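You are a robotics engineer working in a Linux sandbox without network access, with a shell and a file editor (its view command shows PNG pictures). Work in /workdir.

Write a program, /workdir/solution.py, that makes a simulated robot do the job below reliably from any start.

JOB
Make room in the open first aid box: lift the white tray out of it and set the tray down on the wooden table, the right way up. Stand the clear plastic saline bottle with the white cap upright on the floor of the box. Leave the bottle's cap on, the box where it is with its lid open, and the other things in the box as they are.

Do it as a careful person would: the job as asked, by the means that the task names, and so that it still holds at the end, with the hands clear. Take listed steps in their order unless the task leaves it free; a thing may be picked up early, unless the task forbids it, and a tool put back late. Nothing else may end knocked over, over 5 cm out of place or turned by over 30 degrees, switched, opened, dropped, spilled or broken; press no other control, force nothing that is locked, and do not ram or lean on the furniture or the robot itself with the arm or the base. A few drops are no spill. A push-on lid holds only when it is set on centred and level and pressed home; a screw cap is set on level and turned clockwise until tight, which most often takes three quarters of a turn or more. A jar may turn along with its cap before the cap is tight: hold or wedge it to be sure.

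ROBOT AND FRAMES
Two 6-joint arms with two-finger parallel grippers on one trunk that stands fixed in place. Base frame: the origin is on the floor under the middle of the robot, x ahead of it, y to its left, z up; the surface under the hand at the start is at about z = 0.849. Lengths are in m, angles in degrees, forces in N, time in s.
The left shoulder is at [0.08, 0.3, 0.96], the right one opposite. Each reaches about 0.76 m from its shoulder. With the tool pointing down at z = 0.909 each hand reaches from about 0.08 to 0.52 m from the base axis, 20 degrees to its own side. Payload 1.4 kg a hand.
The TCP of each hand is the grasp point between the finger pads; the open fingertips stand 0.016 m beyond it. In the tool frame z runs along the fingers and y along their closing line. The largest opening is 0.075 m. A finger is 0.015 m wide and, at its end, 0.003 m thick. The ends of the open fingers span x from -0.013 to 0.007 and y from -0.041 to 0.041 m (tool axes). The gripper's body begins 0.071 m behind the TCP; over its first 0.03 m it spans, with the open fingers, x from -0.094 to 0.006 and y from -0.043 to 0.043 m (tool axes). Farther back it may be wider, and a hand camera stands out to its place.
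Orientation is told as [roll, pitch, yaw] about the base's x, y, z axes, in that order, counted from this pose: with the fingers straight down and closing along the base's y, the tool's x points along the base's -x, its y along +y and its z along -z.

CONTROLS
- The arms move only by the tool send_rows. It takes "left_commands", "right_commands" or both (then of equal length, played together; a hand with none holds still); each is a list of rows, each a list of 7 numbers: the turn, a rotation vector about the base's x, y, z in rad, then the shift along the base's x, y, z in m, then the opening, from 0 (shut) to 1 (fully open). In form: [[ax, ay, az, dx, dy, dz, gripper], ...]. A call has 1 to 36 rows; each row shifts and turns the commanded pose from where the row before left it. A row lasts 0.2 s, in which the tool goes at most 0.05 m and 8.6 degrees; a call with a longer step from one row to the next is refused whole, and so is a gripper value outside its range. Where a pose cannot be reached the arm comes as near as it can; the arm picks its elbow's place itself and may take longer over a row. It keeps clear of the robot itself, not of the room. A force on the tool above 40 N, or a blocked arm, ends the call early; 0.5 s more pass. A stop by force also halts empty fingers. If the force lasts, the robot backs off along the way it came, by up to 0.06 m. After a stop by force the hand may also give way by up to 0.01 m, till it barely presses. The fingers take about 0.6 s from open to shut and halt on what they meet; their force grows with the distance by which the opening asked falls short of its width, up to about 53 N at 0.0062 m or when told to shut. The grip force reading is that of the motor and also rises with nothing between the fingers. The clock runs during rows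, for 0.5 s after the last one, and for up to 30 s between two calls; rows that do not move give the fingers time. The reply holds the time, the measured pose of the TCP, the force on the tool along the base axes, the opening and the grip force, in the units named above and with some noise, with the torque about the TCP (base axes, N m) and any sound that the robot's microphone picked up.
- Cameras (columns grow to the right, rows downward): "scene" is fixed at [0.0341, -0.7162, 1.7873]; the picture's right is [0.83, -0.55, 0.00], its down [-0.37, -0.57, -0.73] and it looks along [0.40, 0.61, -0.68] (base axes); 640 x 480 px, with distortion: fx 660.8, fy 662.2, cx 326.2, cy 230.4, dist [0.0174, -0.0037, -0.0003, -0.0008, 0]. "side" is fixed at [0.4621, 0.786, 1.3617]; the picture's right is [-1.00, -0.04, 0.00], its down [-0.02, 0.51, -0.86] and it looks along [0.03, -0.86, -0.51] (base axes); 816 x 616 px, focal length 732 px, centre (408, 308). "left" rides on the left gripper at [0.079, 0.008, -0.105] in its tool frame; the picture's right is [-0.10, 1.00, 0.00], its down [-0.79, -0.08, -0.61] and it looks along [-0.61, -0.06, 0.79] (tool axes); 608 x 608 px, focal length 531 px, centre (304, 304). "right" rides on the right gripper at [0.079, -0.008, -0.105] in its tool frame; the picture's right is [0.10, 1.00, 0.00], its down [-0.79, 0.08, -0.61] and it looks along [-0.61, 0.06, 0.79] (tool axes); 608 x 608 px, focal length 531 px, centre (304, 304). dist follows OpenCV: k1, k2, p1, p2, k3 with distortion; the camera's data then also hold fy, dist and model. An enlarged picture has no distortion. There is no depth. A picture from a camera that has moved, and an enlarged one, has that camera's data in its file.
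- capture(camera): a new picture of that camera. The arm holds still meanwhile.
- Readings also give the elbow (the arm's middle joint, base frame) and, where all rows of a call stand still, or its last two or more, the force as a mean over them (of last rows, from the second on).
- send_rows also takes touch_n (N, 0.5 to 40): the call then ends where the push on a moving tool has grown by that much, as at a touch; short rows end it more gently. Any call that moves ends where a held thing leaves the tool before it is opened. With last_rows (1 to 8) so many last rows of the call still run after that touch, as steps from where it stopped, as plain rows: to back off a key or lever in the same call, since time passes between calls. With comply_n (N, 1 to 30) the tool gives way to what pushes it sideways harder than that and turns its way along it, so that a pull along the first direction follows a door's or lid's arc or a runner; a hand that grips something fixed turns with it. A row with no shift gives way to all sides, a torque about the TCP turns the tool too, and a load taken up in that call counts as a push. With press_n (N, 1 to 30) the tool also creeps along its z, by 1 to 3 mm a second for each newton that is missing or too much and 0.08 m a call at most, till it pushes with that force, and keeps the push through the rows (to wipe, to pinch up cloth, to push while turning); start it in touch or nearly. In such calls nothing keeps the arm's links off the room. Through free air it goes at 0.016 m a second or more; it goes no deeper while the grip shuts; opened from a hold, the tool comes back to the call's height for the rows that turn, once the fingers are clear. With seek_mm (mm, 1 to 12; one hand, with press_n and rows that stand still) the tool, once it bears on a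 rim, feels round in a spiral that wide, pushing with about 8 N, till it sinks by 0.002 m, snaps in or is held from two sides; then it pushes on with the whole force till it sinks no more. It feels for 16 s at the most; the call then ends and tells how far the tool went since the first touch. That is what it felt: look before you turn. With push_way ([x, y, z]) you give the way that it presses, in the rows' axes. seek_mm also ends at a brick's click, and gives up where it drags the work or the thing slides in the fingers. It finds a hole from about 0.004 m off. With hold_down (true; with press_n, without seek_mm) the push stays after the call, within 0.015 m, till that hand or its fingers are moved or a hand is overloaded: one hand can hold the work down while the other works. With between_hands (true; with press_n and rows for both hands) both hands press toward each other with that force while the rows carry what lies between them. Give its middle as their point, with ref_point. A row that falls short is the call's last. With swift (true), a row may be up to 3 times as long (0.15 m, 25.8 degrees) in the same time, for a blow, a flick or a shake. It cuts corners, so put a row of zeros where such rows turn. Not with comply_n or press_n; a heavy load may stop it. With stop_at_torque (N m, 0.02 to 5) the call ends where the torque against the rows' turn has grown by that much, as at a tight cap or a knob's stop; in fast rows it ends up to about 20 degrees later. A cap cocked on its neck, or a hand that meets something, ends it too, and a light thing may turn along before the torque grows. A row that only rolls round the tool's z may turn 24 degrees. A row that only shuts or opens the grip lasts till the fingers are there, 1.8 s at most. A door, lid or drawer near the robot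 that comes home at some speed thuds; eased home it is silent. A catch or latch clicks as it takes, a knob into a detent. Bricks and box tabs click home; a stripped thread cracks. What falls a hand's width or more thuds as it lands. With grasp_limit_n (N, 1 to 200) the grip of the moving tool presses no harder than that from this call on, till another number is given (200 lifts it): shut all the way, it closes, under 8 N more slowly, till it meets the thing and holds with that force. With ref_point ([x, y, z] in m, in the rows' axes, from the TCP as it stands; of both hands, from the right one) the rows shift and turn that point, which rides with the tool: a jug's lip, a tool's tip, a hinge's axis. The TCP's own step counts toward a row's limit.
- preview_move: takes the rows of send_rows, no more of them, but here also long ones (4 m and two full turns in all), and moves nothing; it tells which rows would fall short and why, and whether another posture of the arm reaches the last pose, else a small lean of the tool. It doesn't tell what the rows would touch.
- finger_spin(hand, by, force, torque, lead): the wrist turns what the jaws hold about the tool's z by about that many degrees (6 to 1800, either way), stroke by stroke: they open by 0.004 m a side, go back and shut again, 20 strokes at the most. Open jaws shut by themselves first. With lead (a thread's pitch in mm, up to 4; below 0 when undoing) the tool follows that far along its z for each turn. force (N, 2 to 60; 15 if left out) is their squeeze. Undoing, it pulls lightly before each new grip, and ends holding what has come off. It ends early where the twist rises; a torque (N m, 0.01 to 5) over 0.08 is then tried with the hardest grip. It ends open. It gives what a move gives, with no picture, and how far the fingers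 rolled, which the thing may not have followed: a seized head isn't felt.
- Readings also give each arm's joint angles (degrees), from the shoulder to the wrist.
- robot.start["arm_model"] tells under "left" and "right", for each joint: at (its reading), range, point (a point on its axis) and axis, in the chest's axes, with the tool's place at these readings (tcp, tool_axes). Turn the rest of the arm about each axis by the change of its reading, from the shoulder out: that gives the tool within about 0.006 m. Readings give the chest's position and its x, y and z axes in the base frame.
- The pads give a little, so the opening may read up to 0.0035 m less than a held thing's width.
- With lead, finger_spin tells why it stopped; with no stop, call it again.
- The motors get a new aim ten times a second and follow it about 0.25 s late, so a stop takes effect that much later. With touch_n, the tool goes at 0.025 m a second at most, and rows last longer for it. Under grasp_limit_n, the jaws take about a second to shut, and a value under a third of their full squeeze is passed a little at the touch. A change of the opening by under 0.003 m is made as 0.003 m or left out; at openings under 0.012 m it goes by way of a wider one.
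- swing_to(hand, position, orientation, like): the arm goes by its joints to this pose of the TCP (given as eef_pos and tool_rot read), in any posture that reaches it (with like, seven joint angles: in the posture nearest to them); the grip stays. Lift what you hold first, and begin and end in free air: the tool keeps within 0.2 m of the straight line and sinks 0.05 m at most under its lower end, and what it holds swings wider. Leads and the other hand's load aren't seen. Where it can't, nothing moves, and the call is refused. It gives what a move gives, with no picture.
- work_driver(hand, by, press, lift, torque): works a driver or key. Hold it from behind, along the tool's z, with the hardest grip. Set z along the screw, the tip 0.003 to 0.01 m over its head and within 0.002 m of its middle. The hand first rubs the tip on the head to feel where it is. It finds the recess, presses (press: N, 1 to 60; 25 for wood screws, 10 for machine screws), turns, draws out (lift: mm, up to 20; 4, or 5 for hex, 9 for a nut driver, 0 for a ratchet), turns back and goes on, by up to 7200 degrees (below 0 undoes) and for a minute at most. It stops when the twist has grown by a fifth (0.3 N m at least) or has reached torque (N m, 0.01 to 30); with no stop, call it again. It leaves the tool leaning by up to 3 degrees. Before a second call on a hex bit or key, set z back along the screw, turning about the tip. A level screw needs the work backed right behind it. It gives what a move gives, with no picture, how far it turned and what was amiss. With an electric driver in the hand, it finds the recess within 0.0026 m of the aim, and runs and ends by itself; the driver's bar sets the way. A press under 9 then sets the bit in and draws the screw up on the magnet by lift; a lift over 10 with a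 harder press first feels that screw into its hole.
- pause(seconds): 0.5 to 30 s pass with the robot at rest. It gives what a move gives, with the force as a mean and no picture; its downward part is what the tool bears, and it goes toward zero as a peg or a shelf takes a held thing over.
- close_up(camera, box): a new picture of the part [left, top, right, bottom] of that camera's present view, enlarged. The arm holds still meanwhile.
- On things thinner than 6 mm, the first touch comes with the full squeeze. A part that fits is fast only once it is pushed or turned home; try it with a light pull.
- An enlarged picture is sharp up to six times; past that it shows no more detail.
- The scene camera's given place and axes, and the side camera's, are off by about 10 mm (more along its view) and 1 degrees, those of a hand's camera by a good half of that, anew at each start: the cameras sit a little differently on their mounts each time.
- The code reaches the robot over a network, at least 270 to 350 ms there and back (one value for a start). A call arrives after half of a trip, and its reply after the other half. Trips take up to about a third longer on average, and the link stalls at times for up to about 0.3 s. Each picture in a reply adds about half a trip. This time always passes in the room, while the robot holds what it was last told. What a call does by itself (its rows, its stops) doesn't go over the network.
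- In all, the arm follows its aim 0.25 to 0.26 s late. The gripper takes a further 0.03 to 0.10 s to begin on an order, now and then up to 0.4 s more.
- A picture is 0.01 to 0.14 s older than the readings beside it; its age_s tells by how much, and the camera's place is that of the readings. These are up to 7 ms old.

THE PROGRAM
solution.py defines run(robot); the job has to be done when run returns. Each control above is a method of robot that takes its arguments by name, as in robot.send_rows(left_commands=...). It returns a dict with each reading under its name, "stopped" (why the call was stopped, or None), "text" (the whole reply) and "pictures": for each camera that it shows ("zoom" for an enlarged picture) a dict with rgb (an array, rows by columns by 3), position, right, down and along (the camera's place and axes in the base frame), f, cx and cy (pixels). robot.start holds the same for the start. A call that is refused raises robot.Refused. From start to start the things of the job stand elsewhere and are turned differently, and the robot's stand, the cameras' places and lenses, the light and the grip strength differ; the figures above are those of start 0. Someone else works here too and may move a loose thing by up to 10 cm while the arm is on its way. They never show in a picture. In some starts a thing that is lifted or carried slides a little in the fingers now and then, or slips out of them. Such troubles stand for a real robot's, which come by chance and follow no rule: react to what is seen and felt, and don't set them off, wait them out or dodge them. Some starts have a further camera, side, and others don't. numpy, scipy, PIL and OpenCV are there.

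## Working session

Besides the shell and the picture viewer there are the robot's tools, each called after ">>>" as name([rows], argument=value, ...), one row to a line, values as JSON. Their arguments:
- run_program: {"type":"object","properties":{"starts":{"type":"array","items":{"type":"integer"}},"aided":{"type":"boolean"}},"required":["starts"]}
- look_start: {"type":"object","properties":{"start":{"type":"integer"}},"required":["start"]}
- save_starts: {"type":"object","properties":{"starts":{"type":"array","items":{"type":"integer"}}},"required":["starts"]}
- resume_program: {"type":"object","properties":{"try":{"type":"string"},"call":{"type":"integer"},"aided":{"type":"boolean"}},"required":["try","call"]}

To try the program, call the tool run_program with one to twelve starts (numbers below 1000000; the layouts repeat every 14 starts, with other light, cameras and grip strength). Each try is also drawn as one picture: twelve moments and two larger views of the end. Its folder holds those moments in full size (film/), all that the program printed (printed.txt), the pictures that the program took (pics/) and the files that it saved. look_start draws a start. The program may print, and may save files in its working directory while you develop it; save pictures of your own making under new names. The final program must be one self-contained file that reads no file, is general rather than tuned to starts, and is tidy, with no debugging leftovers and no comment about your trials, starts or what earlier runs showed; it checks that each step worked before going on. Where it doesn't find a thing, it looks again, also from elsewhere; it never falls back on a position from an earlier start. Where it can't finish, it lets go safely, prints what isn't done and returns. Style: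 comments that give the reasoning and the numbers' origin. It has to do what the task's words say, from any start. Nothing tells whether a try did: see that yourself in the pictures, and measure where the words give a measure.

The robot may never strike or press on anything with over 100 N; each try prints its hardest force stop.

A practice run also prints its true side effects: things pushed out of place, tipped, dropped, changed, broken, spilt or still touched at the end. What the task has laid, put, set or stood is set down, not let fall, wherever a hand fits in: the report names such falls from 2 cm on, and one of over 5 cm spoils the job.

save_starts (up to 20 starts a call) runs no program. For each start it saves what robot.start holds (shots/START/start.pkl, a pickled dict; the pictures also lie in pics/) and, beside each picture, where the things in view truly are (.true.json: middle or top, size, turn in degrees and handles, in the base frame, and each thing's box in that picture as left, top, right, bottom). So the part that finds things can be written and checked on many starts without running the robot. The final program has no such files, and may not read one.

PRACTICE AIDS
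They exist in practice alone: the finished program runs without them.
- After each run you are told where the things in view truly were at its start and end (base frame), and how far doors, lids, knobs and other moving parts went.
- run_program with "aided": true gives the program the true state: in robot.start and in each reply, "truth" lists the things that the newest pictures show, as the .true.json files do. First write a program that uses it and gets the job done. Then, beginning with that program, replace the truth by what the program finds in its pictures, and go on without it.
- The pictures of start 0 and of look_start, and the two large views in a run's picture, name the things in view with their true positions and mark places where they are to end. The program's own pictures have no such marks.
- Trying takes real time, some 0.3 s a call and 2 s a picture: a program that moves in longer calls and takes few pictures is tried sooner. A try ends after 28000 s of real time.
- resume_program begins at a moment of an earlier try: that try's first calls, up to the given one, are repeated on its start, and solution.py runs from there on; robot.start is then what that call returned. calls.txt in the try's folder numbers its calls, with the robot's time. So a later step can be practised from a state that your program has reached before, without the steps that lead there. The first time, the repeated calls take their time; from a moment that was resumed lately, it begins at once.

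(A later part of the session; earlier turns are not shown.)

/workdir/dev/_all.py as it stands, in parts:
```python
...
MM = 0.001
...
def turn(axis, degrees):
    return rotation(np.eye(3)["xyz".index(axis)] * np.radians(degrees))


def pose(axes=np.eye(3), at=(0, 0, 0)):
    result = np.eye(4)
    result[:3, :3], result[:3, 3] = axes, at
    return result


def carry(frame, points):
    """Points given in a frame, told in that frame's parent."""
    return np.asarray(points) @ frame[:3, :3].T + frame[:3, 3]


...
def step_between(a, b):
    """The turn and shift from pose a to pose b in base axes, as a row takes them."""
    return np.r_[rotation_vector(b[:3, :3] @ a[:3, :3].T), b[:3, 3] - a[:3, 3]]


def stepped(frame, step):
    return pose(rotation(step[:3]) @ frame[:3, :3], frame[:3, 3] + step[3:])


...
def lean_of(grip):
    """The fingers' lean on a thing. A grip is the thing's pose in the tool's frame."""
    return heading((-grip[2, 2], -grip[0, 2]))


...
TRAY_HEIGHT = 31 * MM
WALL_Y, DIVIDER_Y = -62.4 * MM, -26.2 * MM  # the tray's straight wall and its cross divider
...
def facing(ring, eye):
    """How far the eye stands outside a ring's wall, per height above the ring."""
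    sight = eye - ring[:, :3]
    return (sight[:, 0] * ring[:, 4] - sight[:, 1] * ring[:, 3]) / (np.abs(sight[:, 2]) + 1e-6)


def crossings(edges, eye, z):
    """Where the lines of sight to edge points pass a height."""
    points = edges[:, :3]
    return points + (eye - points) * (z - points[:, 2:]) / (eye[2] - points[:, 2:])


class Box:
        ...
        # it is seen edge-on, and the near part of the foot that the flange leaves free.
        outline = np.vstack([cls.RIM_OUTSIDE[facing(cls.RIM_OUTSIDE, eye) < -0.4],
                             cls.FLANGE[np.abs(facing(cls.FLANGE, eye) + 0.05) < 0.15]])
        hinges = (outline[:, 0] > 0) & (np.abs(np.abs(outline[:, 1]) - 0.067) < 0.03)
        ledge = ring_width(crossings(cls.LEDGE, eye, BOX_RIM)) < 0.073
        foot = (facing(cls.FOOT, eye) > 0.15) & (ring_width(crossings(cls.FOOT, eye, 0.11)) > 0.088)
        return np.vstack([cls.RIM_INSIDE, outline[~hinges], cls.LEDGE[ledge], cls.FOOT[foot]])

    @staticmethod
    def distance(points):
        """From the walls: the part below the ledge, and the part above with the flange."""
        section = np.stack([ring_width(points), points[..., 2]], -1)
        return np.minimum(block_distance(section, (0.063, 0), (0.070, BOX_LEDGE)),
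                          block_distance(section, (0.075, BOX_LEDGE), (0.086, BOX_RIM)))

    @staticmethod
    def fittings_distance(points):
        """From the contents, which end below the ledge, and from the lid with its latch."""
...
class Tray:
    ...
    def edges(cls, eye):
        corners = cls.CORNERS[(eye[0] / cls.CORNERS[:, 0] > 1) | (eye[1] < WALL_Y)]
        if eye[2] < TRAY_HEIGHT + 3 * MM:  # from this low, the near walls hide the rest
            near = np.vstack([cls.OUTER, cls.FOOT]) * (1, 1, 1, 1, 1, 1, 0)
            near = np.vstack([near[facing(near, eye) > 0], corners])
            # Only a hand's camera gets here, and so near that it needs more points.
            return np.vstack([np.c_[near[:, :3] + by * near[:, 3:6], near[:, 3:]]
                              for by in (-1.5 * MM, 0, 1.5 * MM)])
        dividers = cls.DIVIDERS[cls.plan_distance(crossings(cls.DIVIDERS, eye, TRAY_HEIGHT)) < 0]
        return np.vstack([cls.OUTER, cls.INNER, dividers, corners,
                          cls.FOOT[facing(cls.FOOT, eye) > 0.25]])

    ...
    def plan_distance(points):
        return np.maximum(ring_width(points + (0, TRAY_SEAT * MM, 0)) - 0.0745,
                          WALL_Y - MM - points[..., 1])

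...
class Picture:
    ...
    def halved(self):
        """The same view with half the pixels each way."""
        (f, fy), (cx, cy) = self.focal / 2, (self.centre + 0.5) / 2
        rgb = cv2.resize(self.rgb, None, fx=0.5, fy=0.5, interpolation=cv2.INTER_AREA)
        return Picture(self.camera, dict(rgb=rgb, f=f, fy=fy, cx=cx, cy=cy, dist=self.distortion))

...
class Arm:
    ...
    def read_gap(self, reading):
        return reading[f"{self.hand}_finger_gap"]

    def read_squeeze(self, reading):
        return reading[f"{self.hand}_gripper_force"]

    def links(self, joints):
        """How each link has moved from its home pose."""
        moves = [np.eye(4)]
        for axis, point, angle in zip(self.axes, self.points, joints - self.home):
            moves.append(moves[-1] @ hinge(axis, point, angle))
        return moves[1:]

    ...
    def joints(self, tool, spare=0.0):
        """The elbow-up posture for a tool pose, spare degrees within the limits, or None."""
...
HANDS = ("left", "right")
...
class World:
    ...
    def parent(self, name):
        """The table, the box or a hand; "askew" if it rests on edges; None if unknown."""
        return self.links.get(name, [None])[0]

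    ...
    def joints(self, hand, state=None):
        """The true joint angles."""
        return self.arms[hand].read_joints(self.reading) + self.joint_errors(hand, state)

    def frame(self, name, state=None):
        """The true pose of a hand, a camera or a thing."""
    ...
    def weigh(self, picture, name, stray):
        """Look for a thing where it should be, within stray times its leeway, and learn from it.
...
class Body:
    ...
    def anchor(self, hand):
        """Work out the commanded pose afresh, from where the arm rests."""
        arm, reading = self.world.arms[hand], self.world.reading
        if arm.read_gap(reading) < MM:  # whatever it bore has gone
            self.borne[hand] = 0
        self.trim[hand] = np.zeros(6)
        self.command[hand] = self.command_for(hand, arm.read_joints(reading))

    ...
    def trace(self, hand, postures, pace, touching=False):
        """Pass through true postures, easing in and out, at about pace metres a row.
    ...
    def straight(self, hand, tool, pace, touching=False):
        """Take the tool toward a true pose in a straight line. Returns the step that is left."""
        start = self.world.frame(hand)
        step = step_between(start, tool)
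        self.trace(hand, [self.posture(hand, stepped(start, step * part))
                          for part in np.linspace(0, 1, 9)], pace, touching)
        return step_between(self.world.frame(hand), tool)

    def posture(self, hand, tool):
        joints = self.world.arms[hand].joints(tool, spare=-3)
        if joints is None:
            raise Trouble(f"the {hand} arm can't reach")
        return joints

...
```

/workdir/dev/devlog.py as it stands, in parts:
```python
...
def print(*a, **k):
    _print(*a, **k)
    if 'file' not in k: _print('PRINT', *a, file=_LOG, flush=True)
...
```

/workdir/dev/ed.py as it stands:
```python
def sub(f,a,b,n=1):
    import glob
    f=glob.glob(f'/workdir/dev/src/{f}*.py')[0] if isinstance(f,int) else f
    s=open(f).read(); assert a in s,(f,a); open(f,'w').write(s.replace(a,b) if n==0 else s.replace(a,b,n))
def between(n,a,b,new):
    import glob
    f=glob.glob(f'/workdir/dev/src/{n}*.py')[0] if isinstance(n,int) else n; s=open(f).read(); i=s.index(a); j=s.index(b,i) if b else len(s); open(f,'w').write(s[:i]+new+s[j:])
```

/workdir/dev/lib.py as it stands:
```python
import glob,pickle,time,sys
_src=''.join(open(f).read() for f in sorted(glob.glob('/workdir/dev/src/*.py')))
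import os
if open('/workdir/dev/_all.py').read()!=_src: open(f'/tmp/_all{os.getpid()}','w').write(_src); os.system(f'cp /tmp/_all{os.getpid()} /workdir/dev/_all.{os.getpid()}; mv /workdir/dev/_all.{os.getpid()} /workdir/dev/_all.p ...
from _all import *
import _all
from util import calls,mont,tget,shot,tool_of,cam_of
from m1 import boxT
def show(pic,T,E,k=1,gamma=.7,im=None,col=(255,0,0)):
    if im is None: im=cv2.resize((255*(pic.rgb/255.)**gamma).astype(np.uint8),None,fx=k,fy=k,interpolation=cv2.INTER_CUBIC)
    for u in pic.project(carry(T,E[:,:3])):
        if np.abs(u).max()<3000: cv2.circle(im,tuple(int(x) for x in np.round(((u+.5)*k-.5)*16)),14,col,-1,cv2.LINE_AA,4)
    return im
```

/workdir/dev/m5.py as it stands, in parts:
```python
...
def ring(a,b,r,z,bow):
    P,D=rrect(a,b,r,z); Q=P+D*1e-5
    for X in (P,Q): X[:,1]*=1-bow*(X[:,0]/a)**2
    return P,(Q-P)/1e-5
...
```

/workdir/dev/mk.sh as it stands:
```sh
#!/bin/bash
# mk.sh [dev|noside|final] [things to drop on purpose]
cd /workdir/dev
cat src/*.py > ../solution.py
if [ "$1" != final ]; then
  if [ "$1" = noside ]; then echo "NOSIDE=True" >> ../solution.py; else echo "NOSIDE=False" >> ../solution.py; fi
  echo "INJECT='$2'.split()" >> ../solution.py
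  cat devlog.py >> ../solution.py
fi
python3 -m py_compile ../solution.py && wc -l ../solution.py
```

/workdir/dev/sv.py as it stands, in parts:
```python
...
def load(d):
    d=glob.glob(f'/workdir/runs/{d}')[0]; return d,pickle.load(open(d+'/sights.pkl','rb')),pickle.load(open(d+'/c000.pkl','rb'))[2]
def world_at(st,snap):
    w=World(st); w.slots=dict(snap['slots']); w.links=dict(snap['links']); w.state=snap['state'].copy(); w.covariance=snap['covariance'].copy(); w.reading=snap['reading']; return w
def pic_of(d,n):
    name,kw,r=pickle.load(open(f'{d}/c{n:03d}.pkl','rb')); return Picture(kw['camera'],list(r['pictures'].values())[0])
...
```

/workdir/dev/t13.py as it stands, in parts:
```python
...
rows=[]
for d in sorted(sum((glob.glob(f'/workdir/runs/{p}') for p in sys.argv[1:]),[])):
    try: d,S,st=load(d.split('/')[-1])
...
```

View /workdir/tmp/a.png

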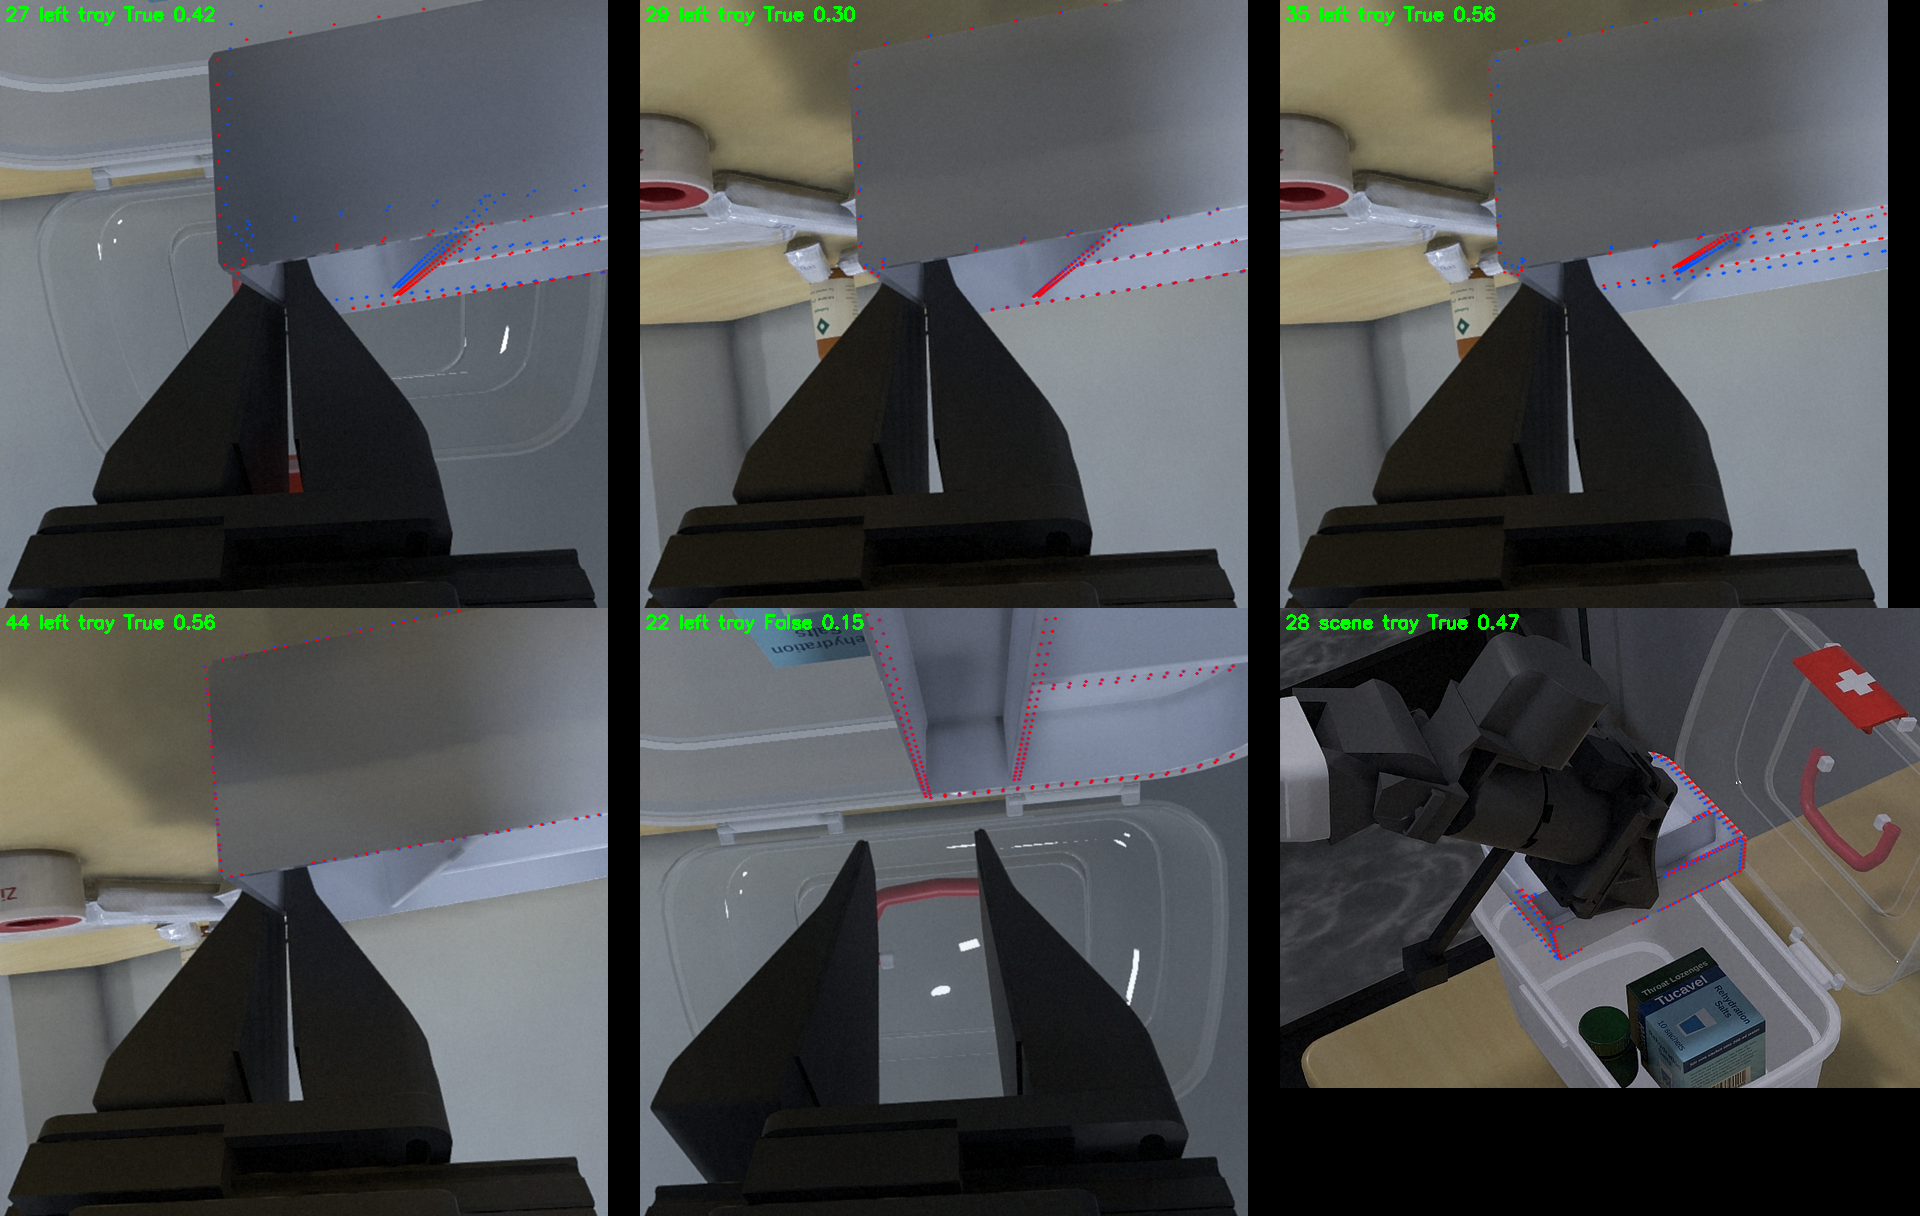

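```bash
cd /workdir/dev && export OMP_NUM_THREADS=1 OPENBLAS_NUM_THREADS=1 && cat > t16.py <<'EOF'
# close hand-camera sights of the tray under variants of the model
from sv import *
old=Tray.edges.__func__
def variant(unsigned):
    def edges(cls,eye):
        corners = cls.CORNERS[(eye[0] / cls.CORNERS[:, 0] > 1) | (eye[1] < WALL_Y)]
        dividers = cls.DIVIDERS[cls.plan_distance(crossings(cls.DIVIDERS, eye, TRAY_HEIGHT)) < 0]
        near = np.vstack([cls.OUTER, cls.FOOT]) * (1, 1, 1, 1, 1, 1, 0); near = np.vstack([near[facing(near, eye) > 0.25], corners])
        e=np.vstack([cls.OUTER, cls.INNER, dividers, corners, cls.FOOT[facing(cls.FOOT, eye) > 0.25]])
        if norm(eye)>0.22: return e
        if unsigned: e=e*(1,1,1,1,1,1,0)
        return np.vstack([e if eye[2]>TRAY_HEIGHT+3*MM else near]+[np.c_[near[:, :3] + by * near[:, 3:6], near[:, 3:]] for by in (-1.5 * MM, 1.5 * MM)])
    return edges
V=[old,variant(False),variant(True)]; rows=[]
for d in sorted(sum((glob.glob(f'/workdir/runs/{p}') for p in sys.argv[2:]),[])):
    try: d,S,st=load(d.split('/')[-1])
    except Exception: continue
    done=set()
    for i,(n,cam,name,r,b,a,q) in enumerate(S):
        if name!='tray' or n is None or n in done or cam not in HANDS: continue
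        done.add(n); w=world_at(st,b); eye=carry(inv(w.frame('tray')),w.frame(cam+' camera')[:3,3])
        if norm(eye)>0.22: continue
        pic=pic_of(d,n).halved(); held=w.parent(name) in HANDS; row=[held,lean_of(inv(w.frame(cam))@w.frame('tray'))]
        for v in V:
            Tray.edges=classmethod(v); w=world_at(st,b); A=inv(w.frame('tray'))@w.frame(cam)
            x=w.weigh(pic,name,1); B=inv(w.frame('tray'))@w.frame(cam); s=step_between(A,B)
            w=world_at(st,b); p,N=w.links['tray']; w.links['tray']=(p,N@pose(turn('y',12*held),(0,-0.02*(not held),0.0))); y=w.weigh(pic,name,0)
            row+=[x,norm(s[3:])*1e3,np.degrees(norm(s[:3])),y]
        rows.append((d[14:],i,row))
pickle.dump(rows,open(sys.argv[1],'wb'))
EOF
(python3 t16.py /tmp/r1.pkl '013*' '014*' & python3 t16.py /tmp/r2.pkl '015*' '016*' '012_start3*'; wait); cat > /tmp/s.py <<'EOF'
import pickle,numpy as np
rows=pickle.load(open('/tmp/r1.pkl','rb'))+pickle.load(open('/tmp/r2.pkl','rb')); R=np.array([r[2] for r in rows],float)
for h in (0,1):
  for lo,hi in ((0,42),(42,99)):
    A=R[(R[:,0]==h)&(R[:,1]>=lo)&(R[:,1]<hi)]
    for k in range(3):
        x,mv,an,y=A[:,2+4*k:6+4*k].T
        print('held',h,'lean',lo,'var',k,len(A),'neg',(x<0).sum(),'zero',(x==0).sum(),'w',np.percentile(x,[5,50,95]).round(2),'mv',np.percentile(mv,[50,90,100]).round(1),'ang',np.percentile(an,[50,90,100]).round(1),'wrong pos',(y>0).sum(),y.max().round(2),'wrong>right',((y>x)&(y>0)).sum())
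EOF
python3 /tmp/s.py
```

```text
held 0 lean 0 var 0 78 neg 7 zero 0 w [-0.    0.03  0.09] mv [ 1.4  3.4 13.3] ang [0.2 0.8 1.7] wrong pos 6 0.02 wrong>right 1
held 0 lean 0 var 1 78 neg 7 zero 0 w [-0.01  0.03  0.1 ] mv [ 1.4  3.7 13.3] ang [0.2 1.  2.1] wrong pos 8 0.02 wrong>right 0
held 0 lean 0 var 2 78 neg 0 zero 0 w [0.03 0.11 0.16] mv [ 1.6  3.5 13. ] ang [0.3 0.8 2.2] wrong pos 38 0.06 wrong>right 2
held 0 lean 42 var 0 44 neg 12 zero 0 w [-0.02  0.02  0.09] mv [ 1.2  3.3 14.9] ang [0.3 1.3 1.7] wrong pos 10 0.03 wrong>right 0
held 0 lean 42 var 1 44 neg 11 zero 0 w [-0.01  0.02  0.09] mv [ 1.3  5.9 14.9] ang [0.3 1.5 2.7] wrong pos 11 0.04 wrong>right 2
held 0 lean 42 var 2 44 neg 1 zero 0 w [0.01 0.08 0.16] mv [ 2.1  6.1 14. ] ang [0.5 1.4 2.2] wrong pos 33 0.09 wrong>right 4
held 1 lean 0 var 0 93 neg 5 zero 0 w [-0.    0.07  0.14] mv [0.4 4.3 8.7] ang [0.2 3.  6.3] wrong pos 14 0.14 wrong>right 1
held 1 lean 0 var 1 93 neg 1 zero 0 w [0.04 0.1  0.22] mv [0.7 4.5 8.7] ang [0.3 3.1 6.4] wrong pos 18 0.24 wrong>right 0
held 1 lean 0 var 2 93 neg 0 zero 0 w [0.09 0.17 0.3 ] mv [0.6 4.7 9.3] ang [0.3 3.1 6.2] wrong pos 20 0.34 wrong>right 0
held 1 lean 42 var 0 46 neg 0 zero 0 w [0.04 0.07 0.12] mv [0.6 2.8 8.9] ang [0.2 3.5 5.2] wrong pos 10 0.11 wrong>right 3
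held 1 lean 42 var 1 46 neg 0 zero 0 w [0.05 0.07 0.23] mv [0.6 2.4 8.9] ang [0.2 3.6 5.1] wrong pos 10 0.22 wrong>right 2
held 1 lean 42 var 2 46 neg 0 zero 0 w [0.05 0.08 0.32] mv [0.5 2.7 8.9] ang [0.3 4.  5.1] wrong pos 10 0.31 wrong>right 2
```

```bash
cd /workdir/dev && export OMP_NUM_THREADS=1 OPENBLAS_NUM_THREADS=1 && sed -i 's/if unsigned: e=e\*(1,1,1,1,1,1,0)/e[np.arange(len(e))%unsigned[1]<unsigned[0],6]=0/; s/V=\[old,variant(False),variant(True)\]/V=[variant((1,3)),variant((1,2)),variant((2,3))]/' t16.py && (python3 t16.py /tmp/r1.pkl '013*' '014*' & python3 t16.py /tmp/r2.pkl '015*' '016*' '012_start3*'; wait); python3 /tmp/s.py
```

```text
held 0 lean 0 var 0 78 neg 6 zero 0 w [-0.01  0.04  0.1 ] mv [ 1.4  3.5 13.2] ang [0.3 0.8 2.1] wrong pos 12 0.03 wrong>right 0
held 0 lean 0 var 1 78 neg 3 zero 0 w [0.   0.05 0.11] mv [ 1.5  3.5 13.1] ang [0.3 0.8 2.1] wrong pos 17 0.03 wrong>right 0
held 0 lean 0 var 2 78 neg 2 zero 0 w [0.01 0.06 0.12] mv [ 1.6  3.4 13.1] ang [0.3 0.7 2.1] wrong pos 22 0.04 wrong>right 0
held 0 lean 42 var 0 44 neg 6 zero 0 w [-0.02  0.03  0.1 ] mv [ 1.7  6.  14.4] ang [0.3 1.3 1.8] wrong pos 15 0.05 wrong>right 3
held 0 lean 42 var 1 44 neg 5 zero 0 w [-0.01  0.04  0.12] mv [ 2.   7.4 14.2] ang [0.4 1.5 2.1] wrong pos 17 0.06 wrong>right 3
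held 0 lean 42 var 2 44 neg 1 zero 0 w [0.   0.05 0.13] mv [ 2.   7.2 13.9] ang [0.4 1.5 2.1] wrong pos 18 0.07 wrong>right 3
held 1 lean 0 var 0 93 neg 0 zero 0 w [0.06 0.12 0.24] mv [0.7 4.3 8.8] ang [0.2 3.2 6.3] wrong pos 17 0.27 wrong>right 0
held 1 lean 0 var 1 93 neg 0 zero 0 w [0.06 0.13 0.26] mv [0.7 4.3 9. ] ang [0.2 3.3 6.2] wrong pos 18 0.29 wrong>right 0
held 1 lean 0 var 2 93 neg 0 zero 0 w [0.07 0.14 0.27] mv [0.5 4.3 8.9] ang [0.3 3.3 6.2] wrong pos 18 0.3 wrong>right 0
held 1 lean 42 var 0 46 neg 0 zero 0 w [0.05 0.07 0.25] mv [0.5 2.4 8.9] ang [0.2 3.6 5.1] wrong pos 10 0.11 wrong>right 2
held 1 lean 42 var 1 46 neg 0 zero 0 w [0.05 0.07 0.28] mv [0.5 2.4 8.9] ang [0.2 3.6 5.1] wrong pos 10 0.26 wrong>right 3
held 1 lean 42 var 2 46 neg 0 zero 0 w [0.05 0.08 0.29] mv [0.5 2.4 8.9] ang [0.2 3.6 5.1] wrong pos 10 0.28 wrong>right 2
```

```bash
cd /workdir/dev && export OMP_NUM_THREADS=1 OPENBLAS_NUM_THREADS=1; cat > /tmp/e.py <<'EOF'
import sys; sys.path.insert(0,'/workdir/dev')
from ed import *
between(20,'''        if eye[2] < TRAY_HEIGHT + 3 * MM:''','''    @staticmethod
    def plan_distance''','''        dividers = cls.DIVIDERS[cls.plan_distance(crossings(cls.DIVIDERS, eye, TRAY_HEIGHT)) < 0]
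        near_top, foot = (ring[facing(ring, eye) > 0.25] for ring in (cls.OUTER, cls.FOOT))
        edges = np.vstack([cls.OUTER, cls.INNER, dividers, corners, foot])
        if norm(eye) > 0.22:
            return edges
        # The camera of the hand that takes it sees the tops so flat that they are hardly
        # brighter, and the near wall so large that it needs more points.
        near = np.vstack([near_top, foot, corners])
        edges[::3, 6] = edges[1::3, 6] = near[:, 6] = 0
        more = [np.c_[near[:, :3] + by * near[:, 3:6], near[:, 3:]] for by in (-1.5 * MM, 1.5 * MM)]
        return np.vstack([edges if eye[2] > TRAY_HEIGHT + 3 * MM else near, *more])

''')
sub(70,'''        if arm.read_gap(reading) < MM:  # whatever it bore has gone''','''        if arm.read_squeeze(reading) < self.LIGHT / 3:  # whatever it bore has gone''')
between(70,'''        self.trace(hand, [self.posture(hand, stepped(start, step * part))''','''        return step_between(self.world.frame(hand), tool)''','''        vias = [self.world.arms[hand].joints(stepped(start, step * k / 8), -3) for k in range(1, 8)]
        self.trace(hand, [self.world.joints(hand), *(via for via in vias if via is not None),
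                          self.posture(hand, tool)], pace, touching)
''')
EOF
python3 /tmp/e.py; ./mk.sh dev; grep -n "touch\|miss" ../runs/016_start4/log.txt | grep -B3 "touch 0.006 9.3" | cut -c1-200; grep -B12 "touch 0.006 9.3" ../runs/016_start4/log.txt | grep "tray@" | cut -c1-200;  grep -B14 "touch 0.006 10.4" ../runs/016_start0/log.txt | grep "tray@\|miss" | cut -c1-200
```

```text
2078 ../solution.py
155:     miss [ 0.2 -0.   0.1 -0.6  0.2 -0.6] q [ 45.  35.  82.  30.  75. -21.] trim [-0.1  0.  -0.2 -0.7 -0.6 -0.5] at [405.6 -80.8 899.1]
160:     miss [-1.  -0.9  0.   3.5 -3.8  8.1] q [ 45.  36.  83.  26.  75. -21.] trim [-0.1  0.  -0.2 -0.7 -0.6 -0.5] at [409.8 -84.7 889.8]
163:     miss [-1.4 -0.9  0.1  5.2 -6.2  9.2] q [ 44.  36.  85.  24.  74. -21.] trim [-0.1  0.  -0.2 -0.7 -0.6 -0.5] at [410.5 -84.3 881. ]
168:PRINT touch 0.006 9.3 [7.9 2.6 4.1] 0.8
   sight#37 left tray@left +0.11 q=0.40 rel [-0.  -0.  -0.1  0.  -0.2  0. ] now [439.4 -95.  869.8] yaw -70.0 tilt 6.3 tcp [-28.1 -26.8  26.4] lean 42
   sight#38 left tray@left +0.14 q=0.46 rel [-0.1 -5.2 -0.4  1.9 -0.5  2.5] now [ 445.1 -101.5  854.9] yaw -70.3 tilt 0.8 tcp [-27.6 -26.5  26.6] lean 37
     miss [ 0.1  0.1 -0.1 -0.4 -0.1  0.8] q [ 51.  48.  63.  32.  87. -10.] trim [ 0.1 -0.3 -0.4 -0.4 -0.5 -0.2] at [ 425.  -146.   887.5]
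   sight#31 left tray@left +0.07 q=0.40 rel [-0.1  0.1 -0.  -0.1 -0.1 -0. ] now [ 484.6 -125.2  863. ] yaw -60.1 tilt 0.2 tcp [-11.6 -62.1  24.4] lean 37
   sight#32 scene tray@left +0.10 q=0.42 rel [ 0.1  0.1 -0.1  0.2 -0.8  0.1] now [ 484.3 -125.6  862.9] yaw -60.2 tilt 0.2 tcp [-11.7 -62.1  24.4] lean 37
     miss [-1.  -1.1 -0.4  2.9 -4.5 10.4] q [ 51.  48.  65.  28.  87. -10.] trim [ 0.1 -0.3 -0.4 -0.4 -0.5 -0.2] at [ 428.3 -150.5  879.1]
   sight#33 left tray@left +0.07 q=0.39 rel [-0.1  0.1  0.  -0.2 -0.1  0.1] now [ 488.5 -130.5  855.7] yaw -60.4 tilt 1.4 tcp [-11.6 -62.1  24.3] lean 37
   sight#34 scene tray@left +0.09 q=0.39 rel [ 0.2  0.1  0.1 -0.3  0.3  0.2] now [ 488.8 -129.9  855.6] yaw -60.4 tilt 1.4 tcp [-11.6 -62.1  24.3] lean 37
```

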